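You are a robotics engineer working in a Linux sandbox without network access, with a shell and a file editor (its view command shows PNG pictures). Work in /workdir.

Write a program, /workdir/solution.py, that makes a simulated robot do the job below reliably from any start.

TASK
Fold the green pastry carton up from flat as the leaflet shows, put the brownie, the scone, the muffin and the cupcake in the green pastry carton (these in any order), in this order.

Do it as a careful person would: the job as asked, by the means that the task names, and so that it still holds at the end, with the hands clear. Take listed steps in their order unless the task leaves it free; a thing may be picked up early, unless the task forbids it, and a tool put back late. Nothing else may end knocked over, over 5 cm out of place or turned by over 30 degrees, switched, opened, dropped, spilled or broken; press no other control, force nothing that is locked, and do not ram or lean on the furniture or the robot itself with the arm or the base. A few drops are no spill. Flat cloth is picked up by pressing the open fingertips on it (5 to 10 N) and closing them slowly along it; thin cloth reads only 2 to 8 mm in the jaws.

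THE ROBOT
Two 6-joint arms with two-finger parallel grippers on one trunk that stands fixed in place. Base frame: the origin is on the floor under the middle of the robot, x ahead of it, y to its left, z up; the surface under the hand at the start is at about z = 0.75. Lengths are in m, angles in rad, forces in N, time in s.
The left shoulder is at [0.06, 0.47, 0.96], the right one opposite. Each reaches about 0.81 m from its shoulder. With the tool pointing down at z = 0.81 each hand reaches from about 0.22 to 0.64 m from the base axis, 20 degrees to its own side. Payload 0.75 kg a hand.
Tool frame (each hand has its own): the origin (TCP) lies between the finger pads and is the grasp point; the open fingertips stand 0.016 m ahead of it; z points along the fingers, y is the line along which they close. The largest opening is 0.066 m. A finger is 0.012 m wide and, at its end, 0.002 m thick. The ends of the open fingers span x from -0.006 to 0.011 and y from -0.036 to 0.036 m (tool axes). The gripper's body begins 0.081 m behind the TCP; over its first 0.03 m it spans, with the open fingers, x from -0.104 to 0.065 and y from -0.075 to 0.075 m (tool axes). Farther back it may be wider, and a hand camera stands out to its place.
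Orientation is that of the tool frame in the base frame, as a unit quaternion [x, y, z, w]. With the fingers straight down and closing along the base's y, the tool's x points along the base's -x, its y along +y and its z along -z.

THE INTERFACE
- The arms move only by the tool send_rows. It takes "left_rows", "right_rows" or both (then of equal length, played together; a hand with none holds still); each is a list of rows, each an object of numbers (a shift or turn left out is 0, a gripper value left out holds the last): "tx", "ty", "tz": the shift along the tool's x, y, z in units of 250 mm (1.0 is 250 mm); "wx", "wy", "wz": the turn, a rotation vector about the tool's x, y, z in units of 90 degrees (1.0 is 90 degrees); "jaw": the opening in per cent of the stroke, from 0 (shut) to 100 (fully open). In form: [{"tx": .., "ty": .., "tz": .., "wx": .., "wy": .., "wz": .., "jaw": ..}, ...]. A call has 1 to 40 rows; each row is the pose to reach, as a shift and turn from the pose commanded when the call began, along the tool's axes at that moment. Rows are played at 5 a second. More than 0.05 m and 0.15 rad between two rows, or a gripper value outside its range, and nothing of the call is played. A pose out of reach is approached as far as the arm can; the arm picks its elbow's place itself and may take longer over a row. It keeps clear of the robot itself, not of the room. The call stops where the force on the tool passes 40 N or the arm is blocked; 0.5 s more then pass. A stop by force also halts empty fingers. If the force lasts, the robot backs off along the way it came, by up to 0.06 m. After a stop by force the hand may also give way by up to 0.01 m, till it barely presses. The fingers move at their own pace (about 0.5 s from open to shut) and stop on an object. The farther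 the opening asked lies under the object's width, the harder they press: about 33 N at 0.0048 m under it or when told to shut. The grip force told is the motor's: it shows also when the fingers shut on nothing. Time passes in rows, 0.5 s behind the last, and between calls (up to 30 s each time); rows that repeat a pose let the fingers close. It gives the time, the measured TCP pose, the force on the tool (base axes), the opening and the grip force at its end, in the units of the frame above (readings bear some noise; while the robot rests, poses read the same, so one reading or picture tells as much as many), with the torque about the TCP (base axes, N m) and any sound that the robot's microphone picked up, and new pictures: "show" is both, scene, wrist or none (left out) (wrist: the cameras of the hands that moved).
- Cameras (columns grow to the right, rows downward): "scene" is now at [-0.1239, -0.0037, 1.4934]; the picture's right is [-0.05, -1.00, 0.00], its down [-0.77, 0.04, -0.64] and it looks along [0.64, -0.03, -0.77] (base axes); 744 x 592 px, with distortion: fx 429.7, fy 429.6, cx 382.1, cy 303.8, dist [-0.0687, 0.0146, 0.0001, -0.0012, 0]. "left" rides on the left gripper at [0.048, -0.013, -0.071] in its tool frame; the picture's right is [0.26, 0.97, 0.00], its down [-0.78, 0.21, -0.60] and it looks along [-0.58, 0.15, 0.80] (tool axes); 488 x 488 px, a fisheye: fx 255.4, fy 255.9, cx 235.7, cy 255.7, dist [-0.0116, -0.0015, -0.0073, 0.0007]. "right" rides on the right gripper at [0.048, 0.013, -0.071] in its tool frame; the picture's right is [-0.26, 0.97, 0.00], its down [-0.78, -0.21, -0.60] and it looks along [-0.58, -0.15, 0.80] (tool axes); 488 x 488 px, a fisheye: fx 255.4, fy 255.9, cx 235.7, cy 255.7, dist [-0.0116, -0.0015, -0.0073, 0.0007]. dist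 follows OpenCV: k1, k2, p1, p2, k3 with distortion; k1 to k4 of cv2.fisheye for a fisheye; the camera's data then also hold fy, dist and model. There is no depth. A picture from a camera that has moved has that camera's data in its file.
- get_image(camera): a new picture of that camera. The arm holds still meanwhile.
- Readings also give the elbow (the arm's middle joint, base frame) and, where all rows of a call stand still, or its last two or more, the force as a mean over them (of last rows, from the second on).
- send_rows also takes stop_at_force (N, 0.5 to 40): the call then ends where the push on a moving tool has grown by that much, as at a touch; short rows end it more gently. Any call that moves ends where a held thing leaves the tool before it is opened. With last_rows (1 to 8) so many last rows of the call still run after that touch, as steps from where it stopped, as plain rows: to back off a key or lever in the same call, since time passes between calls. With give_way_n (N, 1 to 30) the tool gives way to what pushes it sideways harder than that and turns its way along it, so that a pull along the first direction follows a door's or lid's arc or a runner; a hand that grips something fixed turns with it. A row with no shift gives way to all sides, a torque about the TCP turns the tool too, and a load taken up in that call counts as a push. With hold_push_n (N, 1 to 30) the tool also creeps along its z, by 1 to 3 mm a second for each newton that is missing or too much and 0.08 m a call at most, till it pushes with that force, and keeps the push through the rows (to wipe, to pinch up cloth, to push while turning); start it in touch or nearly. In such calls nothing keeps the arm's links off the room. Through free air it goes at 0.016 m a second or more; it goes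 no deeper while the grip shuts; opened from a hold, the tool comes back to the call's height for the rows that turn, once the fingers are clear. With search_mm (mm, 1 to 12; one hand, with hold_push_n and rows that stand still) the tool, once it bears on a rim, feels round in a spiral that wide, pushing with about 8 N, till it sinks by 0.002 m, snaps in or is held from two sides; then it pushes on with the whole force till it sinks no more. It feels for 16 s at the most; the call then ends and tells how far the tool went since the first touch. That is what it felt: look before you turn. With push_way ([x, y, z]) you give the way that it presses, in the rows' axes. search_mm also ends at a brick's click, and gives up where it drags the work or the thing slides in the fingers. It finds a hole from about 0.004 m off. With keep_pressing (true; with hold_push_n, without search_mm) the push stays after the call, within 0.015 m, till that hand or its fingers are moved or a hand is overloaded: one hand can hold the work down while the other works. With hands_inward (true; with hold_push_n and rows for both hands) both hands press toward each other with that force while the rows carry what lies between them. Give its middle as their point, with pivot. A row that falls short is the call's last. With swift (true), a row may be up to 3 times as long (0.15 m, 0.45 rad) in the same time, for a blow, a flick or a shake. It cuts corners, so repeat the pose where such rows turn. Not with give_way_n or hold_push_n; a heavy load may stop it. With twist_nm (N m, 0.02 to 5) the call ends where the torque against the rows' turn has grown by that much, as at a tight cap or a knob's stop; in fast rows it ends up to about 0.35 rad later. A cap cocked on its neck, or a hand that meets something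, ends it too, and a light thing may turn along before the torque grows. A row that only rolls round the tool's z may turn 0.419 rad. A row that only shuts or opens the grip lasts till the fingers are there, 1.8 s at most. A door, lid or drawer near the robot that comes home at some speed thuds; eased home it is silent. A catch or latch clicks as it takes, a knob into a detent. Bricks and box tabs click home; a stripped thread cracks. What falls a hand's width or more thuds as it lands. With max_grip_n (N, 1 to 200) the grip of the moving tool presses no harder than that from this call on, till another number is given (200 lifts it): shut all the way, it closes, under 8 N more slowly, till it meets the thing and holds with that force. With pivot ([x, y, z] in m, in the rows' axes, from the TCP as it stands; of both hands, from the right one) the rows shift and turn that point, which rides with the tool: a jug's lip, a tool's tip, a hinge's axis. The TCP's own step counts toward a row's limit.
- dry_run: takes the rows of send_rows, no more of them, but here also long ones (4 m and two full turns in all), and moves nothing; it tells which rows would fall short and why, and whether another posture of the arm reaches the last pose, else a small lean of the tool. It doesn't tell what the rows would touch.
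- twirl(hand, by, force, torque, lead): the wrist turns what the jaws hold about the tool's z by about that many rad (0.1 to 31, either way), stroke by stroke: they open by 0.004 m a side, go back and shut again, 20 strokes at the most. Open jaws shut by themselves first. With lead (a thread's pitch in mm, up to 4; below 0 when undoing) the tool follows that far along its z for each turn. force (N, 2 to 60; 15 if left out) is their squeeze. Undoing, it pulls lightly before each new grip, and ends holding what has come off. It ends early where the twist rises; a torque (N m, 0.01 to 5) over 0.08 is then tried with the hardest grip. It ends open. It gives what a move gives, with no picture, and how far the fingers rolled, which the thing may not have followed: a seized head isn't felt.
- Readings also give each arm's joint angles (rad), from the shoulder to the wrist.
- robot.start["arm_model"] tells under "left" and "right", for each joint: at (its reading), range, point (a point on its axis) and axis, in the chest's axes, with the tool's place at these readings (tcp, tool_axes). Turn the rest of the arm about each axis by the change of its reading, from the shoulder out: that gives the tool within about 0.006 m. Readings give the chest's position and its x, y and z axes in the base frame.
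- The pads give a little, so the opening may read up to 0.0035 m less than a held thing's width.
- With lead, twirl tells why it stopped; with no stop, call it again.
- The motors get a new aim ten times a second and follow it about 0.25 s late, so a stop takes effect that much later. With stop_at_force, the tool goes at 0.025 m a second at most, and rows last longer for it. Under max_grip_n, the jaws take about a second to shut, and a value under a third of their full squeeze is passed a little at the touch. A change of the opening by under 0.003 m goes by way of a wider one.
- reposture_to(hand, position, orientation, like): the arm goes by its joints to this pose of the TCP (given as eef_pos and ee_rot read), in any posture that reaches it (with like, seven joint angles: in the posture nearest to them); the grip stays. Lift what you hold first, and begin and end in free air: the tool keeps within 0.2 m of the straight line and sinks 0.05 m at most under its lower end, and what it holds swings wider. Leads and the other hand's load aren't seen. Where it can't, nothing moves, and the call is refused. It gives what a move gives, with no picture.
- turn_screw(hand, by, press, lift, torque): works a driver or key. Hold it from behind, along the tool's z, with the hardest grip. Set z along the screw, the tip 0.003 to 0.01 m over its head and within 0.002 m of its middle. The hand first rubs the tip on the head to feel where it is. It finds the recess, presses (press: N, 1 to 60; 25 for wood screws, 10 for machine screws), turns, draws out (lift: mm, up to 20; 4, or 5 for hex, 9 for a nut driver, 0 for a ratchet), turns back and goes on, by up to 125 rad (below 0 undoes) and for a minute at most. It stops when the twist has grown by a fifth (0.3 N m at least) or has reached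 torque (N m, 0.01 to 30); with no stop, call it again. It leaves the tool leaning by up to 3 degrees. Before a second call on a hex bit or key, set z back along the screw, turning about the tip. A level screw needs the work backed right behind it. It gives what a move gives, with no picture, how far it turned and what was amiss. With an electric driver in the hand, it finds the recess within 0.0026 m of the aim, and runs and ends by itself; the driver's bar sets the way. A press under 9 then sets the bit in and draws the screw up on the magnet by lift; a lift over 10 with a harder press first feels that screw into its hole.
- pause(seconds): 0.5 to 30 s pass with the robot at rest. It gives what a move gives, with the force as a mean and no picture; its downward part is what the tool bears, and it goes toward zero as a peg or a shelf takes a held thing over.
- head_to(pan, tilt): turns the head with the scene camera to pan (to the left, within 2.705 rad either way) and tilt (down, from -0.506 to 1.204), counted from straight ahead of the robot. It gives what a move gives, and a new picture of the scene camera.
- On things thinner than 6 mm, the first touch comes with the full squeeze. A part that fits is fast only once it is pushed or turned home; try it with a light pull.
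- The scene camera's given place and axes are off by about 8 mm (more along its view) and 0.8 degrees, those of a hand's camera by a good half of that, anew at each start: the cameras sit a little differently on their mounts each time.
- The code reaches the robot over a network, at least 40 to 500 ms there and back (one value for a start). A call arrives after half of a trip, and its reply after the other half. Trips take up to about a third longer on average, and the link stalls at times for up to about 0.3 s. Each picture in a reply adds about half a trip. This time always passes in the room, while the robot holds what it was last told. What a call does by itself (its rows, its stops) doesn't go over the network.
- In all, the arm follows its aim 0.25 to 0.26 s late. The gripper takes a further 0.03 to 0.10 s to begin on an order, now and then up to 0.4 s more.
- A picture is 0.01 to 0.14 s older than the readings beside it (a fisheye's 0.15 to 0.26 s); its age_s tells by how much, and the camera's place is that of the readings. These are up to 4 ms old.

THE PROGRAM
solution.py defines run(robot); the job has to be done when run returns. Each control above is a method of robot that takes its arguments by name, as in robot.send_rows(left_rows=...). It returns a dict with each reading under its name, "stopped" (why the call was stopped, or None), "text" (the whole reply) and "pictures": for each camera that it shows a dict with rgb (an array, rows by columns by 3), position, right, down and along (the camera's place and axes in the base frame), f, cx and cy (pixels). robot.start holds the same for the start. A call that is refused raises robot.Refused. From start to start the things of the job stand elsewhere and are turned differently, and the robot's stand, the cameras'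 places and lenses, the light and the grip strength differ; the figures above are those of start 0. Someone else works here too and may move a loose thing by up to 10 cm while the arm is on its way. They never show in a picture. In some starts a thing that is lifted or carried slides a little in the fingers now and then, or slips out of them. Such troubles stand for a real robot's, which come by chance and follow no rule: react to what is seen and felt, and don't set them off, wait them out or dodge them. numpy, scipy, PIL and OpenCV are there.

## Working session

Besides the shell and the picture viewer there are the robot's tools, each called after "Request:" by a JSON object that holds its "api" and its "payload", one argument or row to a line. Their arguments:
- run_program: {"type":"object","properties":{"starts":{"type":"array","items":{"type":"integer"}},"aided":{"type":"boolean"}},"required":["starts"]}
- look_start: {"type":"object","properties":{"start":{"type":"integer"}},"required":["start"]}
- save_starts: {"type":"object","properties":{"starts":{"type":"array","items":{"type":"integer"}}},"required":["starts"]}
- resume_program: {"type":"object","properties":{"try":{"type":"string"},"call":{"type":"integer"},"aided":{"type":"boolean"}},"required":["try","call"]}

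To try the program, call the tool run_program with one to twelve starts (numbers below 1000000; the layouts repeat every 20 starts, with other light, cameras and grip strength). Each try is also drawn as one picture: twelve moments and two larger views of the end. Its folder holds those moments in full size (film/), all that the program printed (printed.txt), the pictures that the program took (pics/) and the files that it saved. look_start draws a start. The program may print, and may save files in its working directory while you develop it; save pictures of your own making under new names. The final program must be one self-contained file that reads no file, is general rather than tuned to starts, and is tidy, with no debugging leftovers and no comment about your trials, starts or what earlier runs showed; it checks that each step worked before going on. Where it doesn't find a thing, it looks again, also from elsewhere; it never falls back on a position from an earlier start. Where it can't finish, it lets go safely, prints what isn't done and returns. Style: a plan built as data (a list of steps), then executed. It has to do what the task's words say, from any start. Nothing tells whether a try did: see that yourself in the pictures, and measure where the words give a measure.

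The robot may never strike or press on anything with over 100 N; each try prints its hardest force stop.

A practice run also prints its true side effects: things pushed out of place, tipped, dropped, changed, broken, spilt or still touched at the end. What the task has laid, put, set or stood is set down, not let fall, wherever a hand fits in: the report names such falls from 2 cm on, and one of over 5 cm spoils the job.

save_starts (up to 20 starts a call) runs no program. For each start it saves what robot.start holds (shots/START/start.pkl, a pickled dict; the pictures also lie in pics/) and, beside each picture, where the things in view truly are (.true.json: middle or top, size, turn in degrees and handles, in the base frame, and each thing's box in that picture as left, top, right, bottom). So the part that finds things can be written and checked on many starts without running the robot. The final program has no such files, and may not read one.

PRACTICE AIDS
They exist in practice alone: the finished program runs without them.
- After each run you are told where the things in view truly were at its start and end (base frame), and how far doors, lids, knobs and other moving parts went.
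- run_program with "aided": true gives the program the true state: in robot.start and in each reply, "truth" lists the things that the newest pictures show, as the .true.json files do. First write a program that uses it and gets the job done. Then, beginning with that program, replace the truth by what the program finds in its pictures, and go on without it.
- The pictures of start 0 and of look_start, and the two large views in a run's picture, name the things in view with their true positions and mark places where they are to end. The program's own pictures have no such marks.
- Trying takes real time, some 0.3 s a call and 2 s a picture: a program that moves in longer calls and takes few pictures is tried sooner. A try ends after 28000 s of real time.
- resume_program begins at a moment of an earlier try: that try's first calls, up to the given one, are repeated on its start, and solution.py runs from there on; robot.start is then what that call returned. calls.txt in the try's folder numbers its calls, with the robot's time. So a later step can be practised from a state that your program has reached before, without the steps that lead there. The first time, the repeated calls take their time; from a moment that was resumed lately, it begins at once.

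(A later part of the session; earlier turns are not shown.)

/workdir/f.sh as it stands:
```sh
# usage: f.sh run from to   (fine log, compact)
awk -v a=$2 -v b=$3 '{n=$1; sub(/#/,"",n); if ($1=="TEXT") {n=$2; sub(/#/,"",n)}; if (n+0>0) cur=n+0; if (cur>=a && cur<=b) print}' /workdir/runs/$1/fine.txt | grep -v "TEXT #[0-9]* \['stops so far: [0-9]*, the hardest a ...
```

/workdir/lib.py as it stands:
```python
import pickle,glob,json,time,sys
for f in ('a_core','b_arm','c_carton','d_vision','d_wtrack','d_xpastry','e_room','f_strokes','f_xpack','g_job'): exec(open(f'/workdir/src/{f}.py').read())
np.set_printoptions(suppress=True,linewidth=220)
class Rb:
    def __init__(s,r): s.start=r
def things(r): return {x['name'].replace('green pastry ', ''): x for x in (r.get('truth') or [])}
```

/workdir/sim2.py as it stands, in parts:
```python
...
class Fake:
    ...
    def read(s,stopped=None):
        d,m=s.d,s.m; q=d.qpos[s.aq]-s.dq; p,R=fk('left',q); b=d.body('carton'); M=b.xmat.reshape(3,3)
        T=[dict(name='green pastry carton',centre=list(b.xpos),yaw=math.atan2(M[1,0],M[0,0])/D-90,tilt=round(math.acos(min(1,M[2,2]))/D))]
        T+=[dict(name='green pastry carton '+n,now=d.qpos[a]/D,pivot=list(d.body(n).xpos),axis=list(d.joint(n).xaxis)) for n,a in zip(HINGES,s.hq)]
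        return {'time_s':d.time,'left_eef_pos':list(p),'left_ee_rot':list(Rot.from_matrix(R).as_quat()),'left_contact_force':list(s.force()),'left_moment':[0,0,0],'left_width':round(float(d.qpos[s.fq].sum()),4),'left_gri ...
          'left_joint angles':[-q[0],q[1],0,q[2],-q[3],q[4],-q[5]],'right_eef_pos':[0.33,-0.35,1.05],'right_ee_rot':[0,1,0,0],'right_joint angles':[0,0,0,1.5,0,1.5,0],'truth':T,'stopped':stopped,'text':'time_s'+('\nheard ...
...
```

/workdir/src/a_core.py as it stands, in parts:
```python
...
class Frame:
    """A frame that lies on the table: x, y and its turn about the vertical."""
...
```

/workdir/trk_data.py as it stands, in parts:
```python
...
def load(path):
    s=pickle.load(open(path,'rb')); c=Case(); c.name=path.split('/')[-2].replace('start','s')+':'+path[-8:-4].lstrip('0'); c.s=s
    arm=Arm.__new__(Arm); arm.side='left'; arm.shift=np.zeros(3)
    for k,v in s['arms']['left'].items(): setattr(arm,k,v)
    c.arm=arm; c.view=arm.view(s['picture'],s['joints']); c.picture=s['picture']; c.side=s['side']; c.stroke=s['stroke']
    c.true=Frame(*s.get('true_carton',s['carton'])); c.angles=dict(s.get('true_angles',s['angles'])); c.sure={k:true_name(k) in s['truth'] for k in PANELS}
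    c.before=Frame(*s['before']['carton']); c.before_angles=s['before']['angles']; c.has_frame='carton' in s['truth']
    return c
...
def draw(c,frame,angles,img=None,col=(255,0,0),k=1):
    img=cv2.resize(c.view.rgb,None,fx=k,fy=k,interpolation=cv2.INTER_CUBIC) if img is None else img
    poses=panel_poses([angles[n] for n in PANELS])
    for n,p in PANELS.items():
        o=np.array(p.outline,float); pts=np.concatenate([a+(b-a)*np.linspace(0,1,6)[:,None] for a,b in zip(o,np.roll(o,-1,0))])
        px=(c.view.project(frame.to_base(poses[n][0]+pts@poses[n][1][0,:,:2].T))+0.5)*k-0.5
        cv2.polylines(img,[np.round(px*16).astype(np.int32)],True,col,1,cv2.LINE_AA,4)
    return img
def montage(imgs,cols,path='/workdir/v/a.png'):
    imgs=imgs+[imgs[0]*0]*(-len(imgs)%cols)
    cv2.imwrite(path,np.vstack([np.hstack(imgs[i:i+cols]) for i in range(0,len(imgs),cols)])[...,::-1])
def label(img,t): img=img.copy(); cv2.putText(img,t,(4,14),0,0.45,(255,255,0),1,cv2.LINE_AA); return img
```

```bash
cd /workdir; cat src/d_vision.py src/d_wtrack.py
```

```text
# ------------------------------------------------------------ carton vision

FINGER_ZONES = [np.array([(0, 208), (165, 176), (142, 255), (88, 400), (60, 488), (0, 488)]),
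                np.array([(306, 214), (328, 214), (488, 300), (488, 488), (340, 488), (330, 400), (306, 290)])]


class Cues:
    """What a picture tells about the card: how green each pixel is, how like a thin tan line, and how bright."""

    def __init__(self, picture, side=None):
        red, green, blue = np.moveaxis(cv2.GaussianBlur(picture["rgb"].astype(np.float32), (0, 0), 0.6), -1, 0)
        light = (red + green + blue) / 3
        excess = green - (red + blue) / 2
        grey = (np.abs(excess) < 0.1 * light) & (light > 30) & (light < 200)
        excess -= light * (np.median(excess[grey] / light[grey]) if grey.any() else 0)
        self.green = excess / (0.6 * light + 40)
        self.card = np.clip(excess / (0.085 * light + 0.8) - 1.8, -1, 1)
        warmth = cv2.GaussianBlur((red - (green + blue) / 2) / (0.6 * light + 40) + 0.5 * np.log(red + 20), (0, 0), 0.55)
        self.tan = cv2.morphologyEx(warmth, cv2.MORPH_TOPHAT, cv2.getStructuringElement(cv2.MORPH_ELLIPSE, (7, 7)))
        self.light = np.log(light + 12)
        self.all = np.dstack([self.green, self.tan, self.light, self.card])
        clear = np.ones(light.shape, np.uint8)
        if side:
            zones = [zone if side == "left" else zone * (-1, 1) + (471, 0) for zone in FINGER_ZONES]
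            cv2.fillPoly(clear, [np.where(zone == 471, 488, zone).astype(np.int32) for zone in zones], 0)
        self.clear = clear.astype(np.float32)

    def hide_front(self, view, front):
        """Leaves out the table nearer than x = front, where the robot's own stand hides it."""
        line = [(x, y, TABLE) for x, way in ((front, 1), (front - 150, -1)) for y in range(-600, 901, 30)[::way]]
        cv2.fillPoly(self.clear, [np.round(view.project(line)).astype(np.int32)], 0)
        return self

    def hide(self, view, points):
        """Leaves out what lies behind some points."""
        cv2.fillConvexPoly(self.clear, cv2.convexHull(np.round(view.project(points)).astype(np.int32)), 0)

    def seen(self, view, pixels):
        return view.shows(pixels) & (sample(self.clear, pixels) > 0.5)


def outline_points(outline, sides, step):
    """Points along an outline's sides, the outward directions there, and the kinds of side."""
    corners = np.array(outline, float)
    points, outward, kinds = [], [], []
    for a, b, kind in zip(corners, np.roll(corners, -1, 0), sides):
        length = np.linalg.norm(b - a)
        count = int(length / step + 0.5) if length > 3.9 else 0
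        for k in (np.arange(count) + 0.5) / max(count, 1):
            points.append([*a + (b - a) * k, 0])
            outward.append([(b - a)[1] / length, (a - b)[0] / length, 0])
            kinds.append(kind)
    return np.array(points), np.array(outward), np.array(kinds)


def blank_edges():
    """Points on the top face of the flat blank, along its rim and round its slots, with outward directions."""
    quarter = [(103.2, 0), (103.2, 98.5), (102, 98.6), (99, 132), (85.5, 155.5), (68, 155.5), (63.2, 151.5),
               (63.2, 143), (59, 143), (56, 188.3), (45, 188.3), (19, 188.3), (0, 188.3)]
    points, outward, kinds = outline_points(quarter, "ccccccccc-c--", 4)
    points, outward = points[kinds == "c"], outward[kinds == "c"]
    parts = [(points * (su, sv, 1), outward * (su, sv, 1)) for su in (1, -1) for sv in (1, -1)]
    parts += [outline_points(slot, "cccc", 2)[:2] for slot in SLOTS]
    return np.concatenate([p for p, _ in parts]) + UP * CARD, np.concatenate([n for _, n in parts])


def image_normals(view, points, outward, tangent):
    """Pixels of edge points, and the unit directions across the edges in the picture."""
    pixels = view.project(points)
    along = view.project(points + tangent) - pixels
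    across = np.stack([along[..., 1], -along[..., 0]], -1)
    across /= np.linalg.norm(across, axis=-1, keepdims=True) + 1e-9
    lean = ((view.project(points + outward) - pixels) * across).sum(-1)
    return pixels, across * np.where(lean < 0, -1, 1)[..., None], np.abs(lean)


def peak_offsets(scores, offsets):
    """Where each row of scores peaks, with a slight liking for the middle, and how high."""
    rows = np.arange(len(scores))
    best = np.argmax(scores * (1 - 0.3 * np.abs(offsets) / offsets.max()), 1).clip(1, len(offsets) - 2)
    a, b, c = scores[rows, best - 1], scores[rows, best], scores[rows, best + 1]
    fine = np.clip(0.5 * (a - c) / np.minimum(a - 2 * b + c, -1e-6), -1, 1)
    return offsets[best] + fine * (offsets[1] - offsets[0]), b


def settle(residuals, state, start, spread, tolerance, rounds=3):
    """Robust Gauss-Newton steps, with a prior of the given spread about start."""
    stiffness = np.diag(1 / np.asarray(spread, float) ** 2)
    nudges = np.diag(np.asarray(spread, float) * 1e-4)
    error = residuals(state)
    slopes = np.stack([(residuals(state + nudge) - error) / nudge.sum() for nudge in nudges], 1)
    for _ in range(rounds):
        weight = 1 / (tolerance ** 2 + error ** 2) / 4
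        normal = slopes.T @ (slopes * weight[:, None]) + stiffness
        state = state - np.linalg.solve(normal, slopes.T @ (weight * error) + stiffness @ (state - start))
        error = residuals(state)
    return state, error, np.sqrt(np.diag(np.linalg.inv(normal)))


def table_map(view, image, around, half, cell, height=CARD):
    """The image laid on the table about a frame's origin: rows run along u, columns along v."""
    u, v = np.meshgrid(np.arange(-half[0], half[0] + 1, cell), np.arange(-half[1], half[1] + 1, cell), indexing="ij")
    pixels = view.project(around.to_base(np.dstack([u, v, np.full(u.shape, height)])))
    return sample(image, pixels), pixels


def find_blank(view, cues, around, reach, turns):
    """The frame in which the flat blank best covers what is green, and how well it does (up to 1)."""
    cell, half = 4, 224
    card, pixels = table_map(view, cues.card, around, (half + reach[0], half + reach[1]), cell)
    vote = (card * cues.seen(view, pixels)).astype(np.float32)
    rim = np.array([(103, 98), (99, 132), (85, 155), (59, 155), (56, 188)], float)
    rim = np.concatenate([rim, rim[::-1] * (-1, 1), -rim, rim[::-1] * (1, -1)])
    best = (-1, around)
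    for yaw in turns:
        shape = np.zeros((2 * half // cell + 1,) * 2, np.uint8)
        corners = (rim @ turn(UP, yaw)[:2, :2].T + half) / cell
        cv2.fillPoly(shape, [np.round(corners[:, ::-1] * 16).astype(np.int32)], 1, shift=4)
        template = 2 * shape.astype(np.float32) - cv2.dilate(shape, np.ones((9, 9), np.uint8))
        _, score, _, (column, row) = cv2.minMaxLoc(cv2.matchTemplate(vote, template, cv2.TM_CCORR))
        found = around.moved(row * cell - reach[0], column * cell - reach[1], yaw)
        best = max(best, (score / np.abs(template).sum(), found), key=lambda pair: pair[0])
    return best[1], best[0]


def place_camera(view, cues, blank, spread=(30, 0.1), reaches=(14, 10, 6, 4, 2.5, 2)):
    """The view with its camera placed so that the blank's edges fit, and the share of them that do."""
    points, outward = blank_edges()
    points, outward = blank.to_base(points), outward @ blank.axes.T
    shift, fitted = np.zeros(6), 0.0
    for reach in reaches:
        pixels, across, _ = image_normals(view.shifted(shift), points, outward, np.cross(UP, outward))
        offsets = np.arange(-reach - 1, reach + 1.1, 0.5)
        profile = sample(cues.green, pixels[:, None] + across[:, None] * offsets[:, None])
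        found, step = peak_offsets(profile[:, :-4] - profile[:, 4:], offsets[2:-2])
        edges = pixels + across * found[:, None]
        seen = cues.seen(view, edges)
        good = seen & (step > 0.08)
        if good.sum() < 60:
            return view, 0.0
        shift, error, _ = settle(
            lambda x: ((view.shifted(x).project(points[good]) - edges[good]) * across[good]).sum(1),
            shift, np.zeros(6), np.repeat(spread, 3), max(0.4, reach / 5))
        fitted = (np.abs(error) < 1).sum() / max(seen.sum(), 150)
    return view.shifted(shift), fitted


Fit = namedtuple("Fit", "carton angles view share")
Sighting = namedtuple("Sighting", "picture joints place axes")


def sight_blank(view, cues, around):
    """The flat blank near a frame, with the camera placed against it."""
    for reach, turns in ((60, 12), (140, 36)):
        blank = find_blank(view, cues, around, (reach, reach), range(-turns, turns + 1, 3))[0]
        fit = Fit(blank, None, *place_camera(view, cues, blank))
        if fit.share > 0.5:
            break
    return fit


def fit_arm(arm, sightings, carton):
    """Fits joint offsets, camera mount and the carton's frame to camera poses measured against the carton.

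    Where the carton was moved between two pictures, it is given one frame before and one after."""
    def misfit(x, split):
        errors = []
        for index, seen in enumerate(sightings):
            frame = carton.moved(*(x[12:15] if index >= split else x[15:18]))
            view = arm.view(seen.picture, seen.joints, x[:6], x[6:12])
            errors += [(frame.from_base(view.place) - seen.place) / 0.8,
                       spin_of(frame.axes.T @ view.axes @ seen.axes.T) / (0.25 * DEG)]
        return np.concatenate(errors + [x / spread])

    spread = vec(*vec(0.7, 1, 1.2, 2.5, 2.5, 2.5) * DEG, 3, 3, 3, *[0.4 * DEG] * 3, *[60, 60, 20] * 2)
    start = np.concatenate([arm.offsets, arm.mount, np.zeros(6)])
    fit = least_squares(misfit, start, args=(0,), x_scale=spread, max_nfev=12)
    if fit.cost > 8 * len(sightings) + 15:
        fits = [least_squares(misfit, start, args=(split,), x_scale=spread, max_nfev=12)
                for split in range(1, len(sightings))]
        fit = min([fit] + [other for other in fits if other.cost < fit.cost / 2], key=lambda one: one.cost)
    arm.offsets, arm.mount = fit.x[:6], fit.x[6:12]
    return carton.moved(*fit.x[12:15])


# ------------------------------------------------- following the carton's shape

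FLOOR = np.array([(su * WALL_HINGE, sv * OUTER_HINGE, CARD) for su, sv in ((1, 1), (-1, 1), (-1, -1), (1, -1))])
HOLES = np.array([[(*corner, CARD) for corner in slot] for slot in SLOTS])
RIMS = {name: outline_points(panel.outline, panel.sides, 4) for name, panel in PANELS.items()}
LEVEL_SHADE, CUT_SHADE = 70, 255
GLOW = 0.35  # pixels by which blur spreads the green beyond the card


class Sketch:
    """A picture laid on the table about a frame. Drawings of the carton in that frame are scored against it."""

    def __init__(self, view, cues, frame, cell=1.25, half=(140, 220)):
        self.cell, self.half, self.camera = cell, vec(*half), frame.from_base(view.place)
        values, pixels = table_map(view, cues.all, frame, half, cell, 0)
        seen = cv2.erode(cues.seen(view, pixels).astype(np.float32), np.ones((3, 3)))
        self.green = values[..., 3] * seen
        self.tan = (np.clip(cv2.dilate(values[..., 1], np.ones((2, 2))) / 0.25, 0, 1) - 0.4) * seen
        slope = cv2.magnitude(*np.gradient(np.ascontiguousarray(values[..., 2])))
        self.step = (np.clip(slope / 0.09, 0, 1) - 0.4) * seen

    def place(self, points):
        """Column and row of points."""
        rise = self.camera[2] / np.maximum(self.camera[2] - points[..., 2:], 20)
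        return ((self.camera[:2] + (points[..., :2] - self.camera[:2]) * rise + self.half) / self.cell)[..., ::-1]

    def faces(self, points, directions):
        """The cosine between directions and the way from points to the camera."""
        sight = self.camera - points
        return (sight * directions).sum(-1) / np.linalg.norm(sight, axis=-1)

    @staticmethod
    def shade(origin, axes):
        high = (origin + 20 * axes[..., 1])[..., 2] > 30
        return (LEVEL_SHADE + 110 * (1 - np.abs(axes[..., 2, 2])) + 50 * high).astype(int)

    def drawings(self, angles, size=None):
        """For each set of hinge angles: each panel in the shade of its slope, with the cut edges that show."""
        def fixed(points):
            return np.round(self.place(points) * 16).astype(np.int32)

        poses, parts = panel_poses(angles), {}
        for name, panel in PANELS.items():
            origin, axes = poses[name]
            corners = origin[:, None] + np.array(panel.outline) @ axes[..., :2].transpose(0, 2, 1)
            outward = np.cross(np.roll(corners, -1, 1) - corners, axes[:, None, :, 2])
            cuts = (self.faces(corners, outward) > 0.45 * np.linalg.norm(outward, axis=-1)) & (np.array(list(panel.sides)) == "c")
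            parts[name] = fixed(corners), self.shade(origin, axes).tolist(), cuts, self.faces(origin, axes[..., 2]) > 0
        ground = np.zeros(self.green.shape, np.uint8)
        cv2.fillConvexPoly(ground, fixed(FLOOR), LEVEL_SHADE, shift=4)
        cv2.fillPoly(ground, list(fixed(HOLES + np.sign(np.mean(HOLES, 1, keepdims=True) - HOLES) * 0.5)), 0, shift=4)
        for k in range(len(poses[None][0])):
            def depth(name):
                kind = name[0]
                if kind in ("wall", "outer"):
                    return (kind == "wall") if parts[name][3][k] else 3 + 3 * (kind == "outer")
                return {"ear": 2, "top": 5, "inner": 7 if kind == "inner" and parts["outer", name[1]][3][k] else 4}[kind]

            drawing = ground.copy()
            for name in sorted(PANELS, key=depth):
                corners, shade, cuts, _ = parts[name]
                cv2.fillConvexPoly(drawing, corners[k], shade[k], shift=4)
                for side in np.flatnonzero(cuts[k]):
                    cv2.polylines(drawing, [corners[k, [side, (side + 1) % len(cuts[k])]]], False, CUT_SHADE, shift=4)
            yield drawing

    def scores(self, sets, shifts):
        """How well each set of hinge angles fits, with the carton moved by each of the shifts (in cells)."""
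        evidence = np.stack([self.green, 5 * self.tan, 1.5 * self.step]).astype(np.float32)
        evidence = np.stack([np.roll(evidence, -np.asarray(shift), (1, 2)).ravel() for shift in shifts], 1)
        scores = []
        for part in np.array_split(sets, len(sets) // 24 + 1):
            masks = [(drawing > 0, drawing == CUT_SHADE,
                      cv2.morphologyEx(drawing, cv2.MORPH_GRADIENT, np.ones((2, 2), np.uint8)) > 40)
                     for drawing in self.drawings(part)]
            scores.append(np.array(masks).reshape(len(part), -1).astype(np.float32) @ evidence)
        return np.concatenate(scores)


def locate(view, cues, frame, shapes, reach, turns):
    """The frame near a given one in which the carton, in any of some shapes, best covers what is green."""
    cell, half = 2.5, vec(160, 240)
    likely = np.mean([drawing > 0 for drawing in Sketch(view, cues, frame, cell, half).drawings(shapes)], 0)
    near = cv2.dilate((likely > 0).astype(np.uint8), np.ones((11, 11), np.uint8))
    template = ((2 * likely - 1) ** 3 * near).astype(np.float32)
    best = (-np.inf, frame)
    for yaw in turns:
        around = frame.moved(yaw=yaw)
        fit = cv2.matchTemplate(Sketch(view, cues, around, cell, half + reach).green, template, cv2.TM_CCORR)
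        _, score, _, (column, row) = cv2.minMaxLoc(fit)
        best = max(best, (score, around.moved(row * cell - reach, column * cell - reach)), key=lambda pair: pair[0])
    return best[1]


def variants(angles, changes):
    """Sets of hinge angles with every combination of the values that changes gives for some hinges."""
    grid = np.meshgrid(*changes.values(), indexing="ij")
    sets = np.tile(angles, (grid[0].size, 1))
    for name, values in zip(changes, grid):
        if name[0] == "crease":
            share = np.interp(values.ravel(), (50, 75), (0, 0.52))
            sets[:, HINGE["top", name[1]]], sets[:, HINGE["inner", name[1]]] = values.ravel() * [share, 1 - share]
        else:
            sets[:, HINGE[name]] = values.ravel()
    return sets


def search_hinges(view, cues, frame, angles, known, searches, shifts=((0, 0),)):
    """Tries the hinges of each search through their values, with a slight liking for the known angles."""
    sketch, shift = Sketch(view, cues, frame, 1.6), 0
    for changes in searches:
        sets = np.concatenate([[angles], variants(angles, changes)])
        scores = sketch.scores(sets, shifts) - np.abs(sets - known).sum(1, keepdims=True)
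        best, shift = np.unravel_index(np.argmax(scores), scores.shape)
        angles = sets[best]
    return frame.moved(*np.multiply(shifts[shift], sketch.cell)), angles


def rim_points(angles):
    """Points along the rims of all panels and slots, with the outward direction and the card's normal at each."""
    poses, parts = panel_poses(angles), []
    for name, (points, outward, _) in RIMS.items():
        origin, axes = poses[name][0][0], poses[name][1][0]
        parts.append((origin + points @ axes.T, outward @ axes.T, axes[:, 2] + 0 * points))
    for slot in SLOTS:
        points, outward, _ = outline_points(slot, "pppp", 3)
        parts.append((points + UP * CARD, outward, UP + 0 * points))
    return [np.concatenate(column) for column in zip(*parts)]


def fit_edges(view, cues, frame, angles, reaches, height=0.8, lean=0.2, hinge=5):
    """Puts the carton's edges on those of the picture, and tells the share of them that then fit.

    The last three numbers are how far the camera's height, its lean and the hinges may be off."""
    def unpack(x):
        return view.shifted(vec(0, 0, *x[3:6], 0)), frame.moved(*x[:3]), x[6:]

    state = start = np.concatenate([np.zeros(6), angles])
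    spread = vec(20, 20, 8, height, lean * DEG, lean * DEG, *np.broadcast_to(hinge, len(angles)))
    fitted = 0.0
    for reach in reaches:
        camera, carton, hinges = unpack(state)
        points, outward, normal = rim_points(hinges)
        sketch, poses = Sketch(camera, cues, carton), panel_poses(hinges)
        drawing = next(sketch.drawings(hinges))
        own, cut = np.full(len(points), LEVEL_SHADE), np.zeros(len(points), bool)
        on_panels = sum(len(kinds) for _, _, kinds in RIMS.values())
        own[:on_panels] = np.concatenate([sketch.shade(*poses[name]).repeat(len(RIMS[name][2])) for name in PANELS])
        cut[:on_panels] = np.concatenate([kinds == "c" for _, _, kinds in RIMS.values()])
        spot = sketch.place(points)
        away = sketch.place(points + outward) - spot
        along = sketch.place(points + np.cross(normal, outward)) - spot
        along /= np.linalg.norm(along, axis=1, keepdims=True) + 1e-9
        away -= along * (away * along).sum(1, keepdims=True)
        away /= np.linalg.norm(away, axis=1, keepdims=True) + 1e-9
        inside, before, on, after, outside = (
            drawing[tuple(np.clip(np.round(spot + away * k)[:, ::-1], 0, vec(*drawing.shape) - 1).astype(int).T)].astype(int)
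            for k in (-2.2, -0.7, 0, 0.7, np.where(np.arange(len(spot)) < on_panels, 2.2, 1.4)[:, None]))
        cut &= (np.max([before, on, after], 0) == CUT_SHADE) & (sketch.faces(points, outward) > 0.45)
        plain = (inside == own) & (np.max([before, on, after, outside], 0) < CUT_SHADE)
        rim, fold = plain & (outside == 0), plain & (outside > 0) & (np.abs(outside - own) > 40)
        face = np.sign(((sketch.place(points + normal) - spot) * away).sum(1)) * rim * CARD / 2
        face[on_panels:] = 0

        def pixels_at(x):
            camera, carton, hinges = unpack(x)
            points, _, normal = rim_points(hinges)
            return camera.project(carton.to_base(points + normal * face[:, None]))

        across = image_normals(camera, carton.to_base(points), outward @ carton.axes.T,
                               np.cross(normal, outward) @ carton.axes.T)[1]
        pixels, offsets = pixels_at(state), np.arange(-reach - 1, reach + 1.1, 0.5)
        green, tan, light, _ = np.moveaxis(sample(cues.all, pixels[:, None] + across[:, None] * offsets[:, None]), -1, 0)
        fades = (green[:, :-4] - green[:, 4:]) / 0.08
        flutes = tan[:, 2:-2] / 0.1 + 0.6 * np.pad(fades, ((0, 0), (2, 0)))[:, :-2] * (outside == 0)[:, None]
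        strength = np.select([cut[:, None], rim[:, None]], [flutes, fades], np.abs(light[:, :-4] - light[:, 4:]) / 0.12)
        found, peak = peak_offsets(strength, offsets[2:-2])
        edges = pixels + across * (found - GLOW * rim)[:, None]
        seen = (cut | rim | fold) & cues.seen(camera, edges) & cues.seen(camera, pixels)
        good = seen & (peak > 1)
        if good.sum() < 40:
            return Fit(frame, angles, view, 0.0)
        trust = np.where(fold, 0.4, 1)[good]
        state, error, _ = settle(lambda x: ((pixels_at(x) - edges) * across).sum(1)[good] * trust,
                                 state, start, spread, max(0.45, reach / 5))
        fitted = (np.abs(error[~fold[good]]) < 1.2).sum() / max((seen & ~fold).sum(), 100)
    camera, carton, hinges = unpack(state)
    return Fit(carton, hinges, camera, fitted)


def follow_carton(view, cues, frame, known, side, far=False):
    """The carton's frame and hinge angles after a stroke at one side of it, and how well they fit."""
    su, sv = side
    loose = np.full(len(known), 4.0)
    if sv:
        main = {("outer", sv): np.arange(0, 93, 5), ("crease", sv): np.arange(0, 186, 7.5)}
        loose[[HINGE["outer", sv], HINGE["inner", sv]]] = 30
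        others = [{("wall", wall): np.arange(40, 104, 2.5)} for wall in (BACK, FRONT)]
        others += [{("outer", sv): np.arange(0, 93, 2)}, {("crease", sv): np.arange(0, 186, 3)}]
    else:
        main = {("wall", su): np.arange(0, 104, 2)}
        loose[HINGE["wall", su]] = 40
        others = [{("wall", su): np.arange(0, 31, 2.5), ("ear", su, end): np.arange(0, 34, 3)}
                  for end in (LEFT, RIGHT) if known[HINGE["wall", su]] < 15] + [main]
    others += [{name: np.arange(-45, 91 if sv else 45, 3)} for name in PANELS
               if name[0] == "ear" and (name[1] == su or name[2] == sv)]
    shapes = known + loose * np.random.default_rng(0).uniform(-0.25, 1, (24, len(known)))
    reach, turn_by, slide = (140, 45, 28) if far else (50, 15, 12)
    frame = locate(view, cues, frame, shapes, reach, range(-turn_by, turn_by + 1, 3))
    frame = locate(view, cues, frame, shapes, 15, np.arange(-3, 3.1, 1.5))
    angles = known
    if sv:
        walls = {("wall", wall): np.arange(62, 99, 4) for wall in (BACK, FRONT)}
        frame, angles = search_hinges(view, cues, frame, known, known, [walls], [(k, 0) for k in range(-8, 9)])
    shifts = [(k * su + j * sv, k * sv + j * su) for k in range(-slide, slide + 1) for j in (-2, 0, 2)]
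    frame, angles = search_hinges(view, cues, frame, angles, known, [main], shifts)
    angles = search_hinges(view, cues, frame, angles, known, others)[1]
    spread = [0.5 if sv and name[0] != "wall" and name[-1] != sv else 5 for name in PANELS]
    frame, angles = fit_edges(view, cues, frame, angles, (6, 4, 3), hinge=spread)[:2]
    angles = search_hinges(view, cues, frame, angles, known, others)[1]
    return fit_edges(view, cues, frame, angles, (4, 3, 2), hinge=spread)


def sight_finished(view, cues, around, height=10, lean=3):
    """The finished carton near a frame, with the camera placed against it."""
    fits = []
    for reach, turns in ((15, 3), (50, 12), (140, 39)):
        frame = locate(view, cues, around, [FINISHED], reach, range(-turns, turns + 1, 3))
        frame = locate(view, cues, frame, [FINISHED], 5, np.arange(-3, 3.1, 1.5))
        fits.append(fit_edges(view, cues, frame, FINISHED, (10, 8, 6, 4, 3, 2), height, lean, hinge=1.5))
        if fits[-1].share > 0.55:
            break
    return fits[int(np.argmax([fit.share - 0.1 * index for index, fit in enumerate(fits)]))]
```

```bash
cd /workdir; ls runs/063_start31 | head -50; ls runs/063_start38 | head -60; cat trk_data.py; cat trk_show.py; cat g.sh s.sh res.sh
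```

```text
calls.txt
film
film.png
fine.txt
log.txt
look_0014.pkl
look_0021.pkl
look_0028.pkl
look_0038.pkl
look_0042.pkl
look_0046.pkl
look_0050.pkl
look_0058.pkl
look_0066.pkl
look_0074.pkl
look_0082.pkl
look_0090.pkl
look_0094.pkl
look_0098.pkl
look_0105.pkl
look_0112.pkl
look_0116.pkl
pics
printed.txt
solution.py
calls.txt
film
film.png
fine.txt
log.txt
look_0016.pkl
look_0020.pkl
look_0027.pkl
look_0035.pkl
look_0039.pkl
look_0047.pkl
look_0058.pkl
look_0067.pkl
look_0076.pkl
look_0085.pkl
look_0094.pkl
look_0095.pkl
look_0100.pkl
look_0107.pkl
look_0115.pkl
look_0123.pkl
look_0132.pkl
look_0141.pkl
look_0149.pkl
look_0157.pkl
look_0158.pkl
look_0164.pkl
look_0165.pkl
look_0168.pkl
look_0169.pkl
pics
printed.txt
solution.py
exec(open('/workdir/lib.py').read())
def true_name(key):
    fb = {1: 'back', -1: 'front'}; lr = {1: 'left', -1: 'right'}
    if key[0] == 'wall': return 'carton %s wall' % fb[key[1]]
    if key[0] == 'ear': return 'carton %s %s ear' % (lr[key[2]], fb[key[1]])
    return 'carton %s %s' % (lr[key[1]], {'outer': 'outer wall', 'top': 'wall top', 'inner': 'inner wall'}[key[0]])
class Case: pass
def load(path):
    s=pickle.load(open(path,'rb')); c=Case(); c.name=path.split('/')[-2].replace('start','s')+':'+path[-8:-4].lstrip('0'); c.s=s
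    arm=Arm.__new__(Arm); arm.side='left'; arm.shift=np.zeros(3)
    for k,v in s['arms']['left'].items(): setattr(arm,k,v)
    c.arm=arm; c.view=arm.view(s['picture'],s['joints']); c.picture=s['picture']; c.side=s['side']; c.stroke=s['stroke']
    c.true=Frame(*s.get('true_carton',s['carton'])); c.angles=dict(s.get('true_angles',s['angles'])); c.sure={k:true_name(k) in s['truth'] for k in PANELS}
    c.before=Frame(*s['before']['carton']); c.before_angles=s['before']['angles']; c.has_frame='carton' in s['truth']
    return c
def cases(pattern='*'): return [load(p) for p in sorted(glob.glob('/workdir/runs/%s/look_*.pkl'%pattern))]
def draw(c,frame,angles,img=None,col=(255,0,0),k=1):
    img=cv2.resize(c.view.rgb,None,fx=k,fy=k,interpolation=cv2.INTER_CUBIC) if img is None else img
    poses=panel_poses([angles[n] for n in PANELS])
    for n,p in PANELS.items():
        o=np.array(p.outline,float); pts=np.concatenate([a+(b-a)*np.linspace(0,1,6)[:,None] for a,b in zip(o,np.roll(o,-1,0))])
        px=(c.view.project(frame.to_base(poses[n][0]+pts@poses[n][1][0,:,:2].T))+0.5)*k-0.5
        cv2.polylines(img,[np.round(px*16).astype(np.int32)],True,col,1,cv2.LINE_AA,4)
    return img
def montage(imgs,cols,path='/workdir/v/a.png'):
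    imgs=imgs+[imgs[0]*0]*(-len(imgs)%cols)
    cv2.imwrite(path,np.vstack([np.hstack(imgs[i:i+cols]) for i in range(0,len(imgs),cols)])[...,::-1])
def label(img,t): img=img.copy(); cv2.putText(img,t,(4,14),0,0.45,(255,255,0),1,cv2.LINE_AA); return img
import sys
exec(open('/workdir/trk_data.py').read())
R={r[0]:r for r in pickle.load(open('/tmp/trk.pkl','rb'))}
def path_of(n):
    a,b=n.split(':'); return '/workdir/runs/%s/look_%04d.pkl'%(a.replace('_s','_start'),int(b))
out=[]
for n in sys.argv[1:]:
    p=path_of(n); c=load(p); _,f,a,fit,_=R[p]; f=Frame(*f); a=dict(zip(PANELS,a))
    img=draw(c,f,a,col=(255,0,0))
    out.append(label(img,n)[:400])
    g=lambda A:' '.join('%.0f'%A[k] for k in PANELS)
    print(n,'\n  was ',g(c.before_angles),c.true.from_base(c.before.origin).round(0)[:2],round(c.before.yaw-c.true.yaw),'\n  true',g(c.angles),'\n  got ',g(a),c.true.from_base(f.origin).round(1)[:2],'cam',c.true.from_base(c.view.place).round())
montage(out,3)
# g.sh run from to [w|L|R] : fine log, only calls in touch, shortened
sh /workdir/f.sh $1 $2 $3 220 | grep -v "^ at\|TEXT.*stops so far" | sed -E 's/ t[0-9]+ / /' | case ${4:-w} in w) sed -E 's/ L e([^ ]+) o[^ ]+ R e([^ ]+) o[^ ]+/ e\1 \2/';; L) sed -E 's/ L e/ e/; s/ R e[^ ]+ o[^ ]+//';; R) sed -E 's/ L e[^ ]+ o[^ ]+ R e/ e/';; esac | cut -c1-150
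# compact summary of a run's log: s.sh 047_start2 [first line]
python3 - "$@" <<'P'
import sys,re
L=open('/workdir/runs/%s/log.txt'%sys.argv[1]).read().split('\n'); step=''; out=[]; cur=''
for l in L[int(sys.argv[2]) if len(sys.argv)>2 else 0:]:
    if l.startswith('=='):
        step=l; out.append(l); continue
    m=re.match(r'\s+at (\S+) W (\S+) L e(\S+) o(\S+) R e(\S+) o(\S+)(.*)',l)
    if m:
        c,w,le,lo,re_,ro,rest=m.groups(); rest=re.sub(r' fit0.[6-9].','',rest)
        t=('W%s e%s %s'%(w,le,re_) if 'back wall' in step or 'front wall' in step else 'W%s e%s o%s'%((w,le,lo) if 'left' in step else (w,re_,ro)))
        out[-1]+=' -> %s %s%s'%(c,t.replace('-0','0'),rest); continue
    if l.startswith(('  HALT','  TEXT')): out[-1]+=' ['+re.sub(r'left hand: out of reach, approached as far as the arm can: |stopped in |\(left hand\): the |stops so far.*?N','',l.strip())[:70]+']'; continue
    l=re.sub(r' t\d+','',l).replace('Lever','').replace(' fNone','').replace(' p0','').replace('slack ','s')
    out.append(re.sub(r' az-?\d+','',l))
print('\n'.join(out))
P
# res.sh 047_start0 35 "python body using job"  -> solution.py that goes on from look_0035.pkl
python3 - "$@" <<'P'
import sys,pickle,base64,glob
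run,call,body=sys.argv[1],int(sys.argv[2]),sys.argv[3]
s=pickle.load(open(glob.glob('/workdir/runs/%s/*_%04d.pkl'%(run,call))[0],'rb'))
for k in ('picture','before'): s.pop(k,None)
open('/workdir/src/xr.py','w').write("STATE=%r\n%s\n"%(base64.b64encode(pickle.dumps(s)).decode(),body))
P
sh /workdir/build.sh xr.py
```

View /workdir/runs/063_start31/film.png

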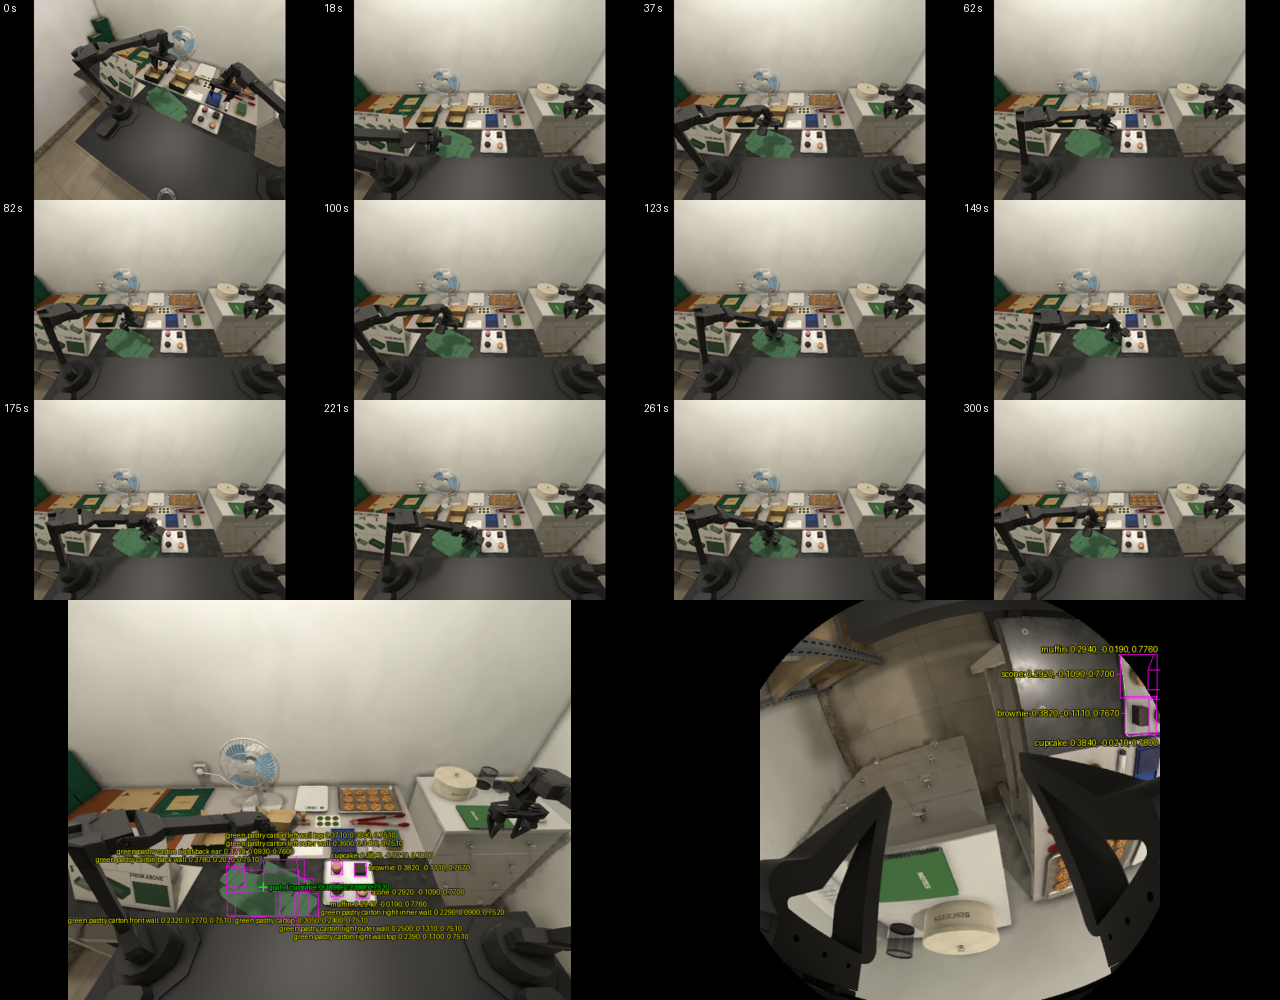

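```bash
cd /workdir; cat > t20.py <<'E'
import sys
exec(open('/workdir/trk_data.py').read())
out=[]
for n in sys.argv[1:]:
    a,b=n.split(':'); c=load('/workdir/runs/%s/look_%04d.pkl'%(a.replace('_s','_start'),int(b)))
    img=draw(c,Frame(*c.s['carton']),c.s['angles'])
    out.append(label(img,n)[:420])
montage(out,3)
E
python3 t20.py 063_s31:21 063_s31:38 063_s31:46 063_s38:157 063_s38:158 063_s38:164; sh g.sh 063_start31 14 36 w | head -60
```

```text
 #14 n16 [35.8 5.3 112.4] [56 -57.5 112] w66.0 g0 F-3,1,-0 W 0/0 e0/? 0/0 c0,0,0
 #14 Lever(77,-98 az-90 gap5 a1 r40 fNone p14) slack 46
 #15 n11 [75.7 -158.2 85.1] [76 -92.3 86.7] w66.0 g0 F-6,10,1 W 0/0 e?/? 0/0 c-1,-0,-0
 #16 n5 [78.8 -159.7 39.3] [78.9 -93.7 41] w66.0 g0 F3,-0,4 W 0/0 e?/? 0/0 c-1,-0,-0
 #17 n19 [77.7 -155.3 9.9] [77.2 -93.1 2] w62.7 g5 F4,-4,15 W 0/-0 e?/? 10/-0 c-1,-1,-0
 #18 n3 [75.4 -145.1 25.5] [77.1 -93.1 2.9] w56.7 g0 F5,-7,12 W 0/-0 e?/? 3/-0 c-1,-1,-0
 #19 n3 [73.9 -131.3 31.1] [77 -93.5 3.6] w46.8 g0 F5,-7,20 W 0/-0 e?/? 3/-0 c-1,-1,-0
 #20 n15 [75.4 -156.2 91.4] [75.3 -93.3 80.2] w63.9 g0 F0,2,-6 W 0/-0 e?/? 3/-0 c-3,1,-0
 #21 n14 [35.9 3.6 112.1] [55.8 -57.1 112.1] w63.9 g0 F6,-7,-2 W 0/-0 e0/? 3/-0 c-3,1,-0
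 #21 Lever(77,-98 az-90 gap5 a4 r40 fNone p14) slack 47
 #22 n11 [75.5 -156.6 85.6] [75.7 -92.7 87.5] w63.9 g0 F-6,9,0 W 0/-0 e?/? 3/-0 c-1,-1,-0
 #23 n5 [77.8 -158.6 40.8] [77.5 -94.7 42.4] w63.9 g0 F2,-2,4 W 0/-0 e?/? 3/-0 c-1,-1,-0
 #24 n19 [76.9 -154.8 9] [76.6 -94.7 1.4] w60.6 g10 F3,-4,16 W 0/-0 e?/? 13/0 c-0,-1,-0
 #25 n3 [74.1 -150.2 26.6] [77.3 -95.5 2.8] w59.7 g3 F2,-6,18 W 0/-0 e?/? 31/0 c3,2,-2
 #26 n3 [72.6 -141.4 38.5] [77.1 -95.2 3.4] w58.2 g5 F1,-8,23 W 0/-0 e?/? 46/0 c6,4,-4
 #27 n14 [75.5 -157.4 91.8] [75.4 -95.4 80.5] w63.0 g0 F-1,2,-5 W 0/-0 e?/? 19/0 c5,5,-4
 #28 n14 [37.2 3.2 113.3] [56.9 -56.6 113.4] w63.0 g0 F7,-7,-2 W 0/-0 e0/? 19/0 c5,5,-4
 #28 Lever(61,0 az0 gap21 a13 r37 fNone p14) slack 5
 #29 n6 [40.6 0.3 87] [103.6 -0.4 87.7] w63.0 g0 F-8,5,1 W 0/-0 e0/? 19/? c-1,-1,-0
 #30 n4 [42.7 1.2 48.3] [105.7 1.1 49.3] w63.0 g0 F2,-2,3 W 0/-0 e0/? 19/? c-1,-1,-0
 #31 n14 [41.4 1.1 1.6] [99 1.5 2.2] w57.6 g1 F-7,4,15 W 0/-0 e0/? 19/? c-0,-1,-0
 #32 n3 [42 0.6 1.8] [90.7 2.1 12.2] w49.8 g0 F6,-0,13 W 0/-0 e0/? 19/? c0,-1,-0
 #33 n3 [41.5 0.2 2.2] [76.7 2.4 18.1] w38.7 g0 F2,2,9 W 0/-0 e0/? 19/? c0,-1,-0
 TEXT #34 ['stopped in row 3 (left hand): the force on the tool passed its limit at 40 N (the readings are from after the stop); the commanded pose is
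 #34 n3 [40.8 -1 3.1] [65.4 1.1 21.2] w30.6 g0 F-2,2,0 W 0/-0 e0/? 19/? c-0,-1,-0
 HALT stopped in row 3 (left hand): the force on the tool passed i
 #35 n4 [47.2 -2.5 14.1] [93.4 2.2 49.7] w58.5 g0 F-3,1,-5 W 0/0 e1/? 19/? c-0,-1,-0
 #36 n2 [48 -2.6 31.1] [94.1 2.2 66.9] w58.5 g0 F0,-1,-6 W 0/0 e1/? 19/? c-0,-1,-0
```

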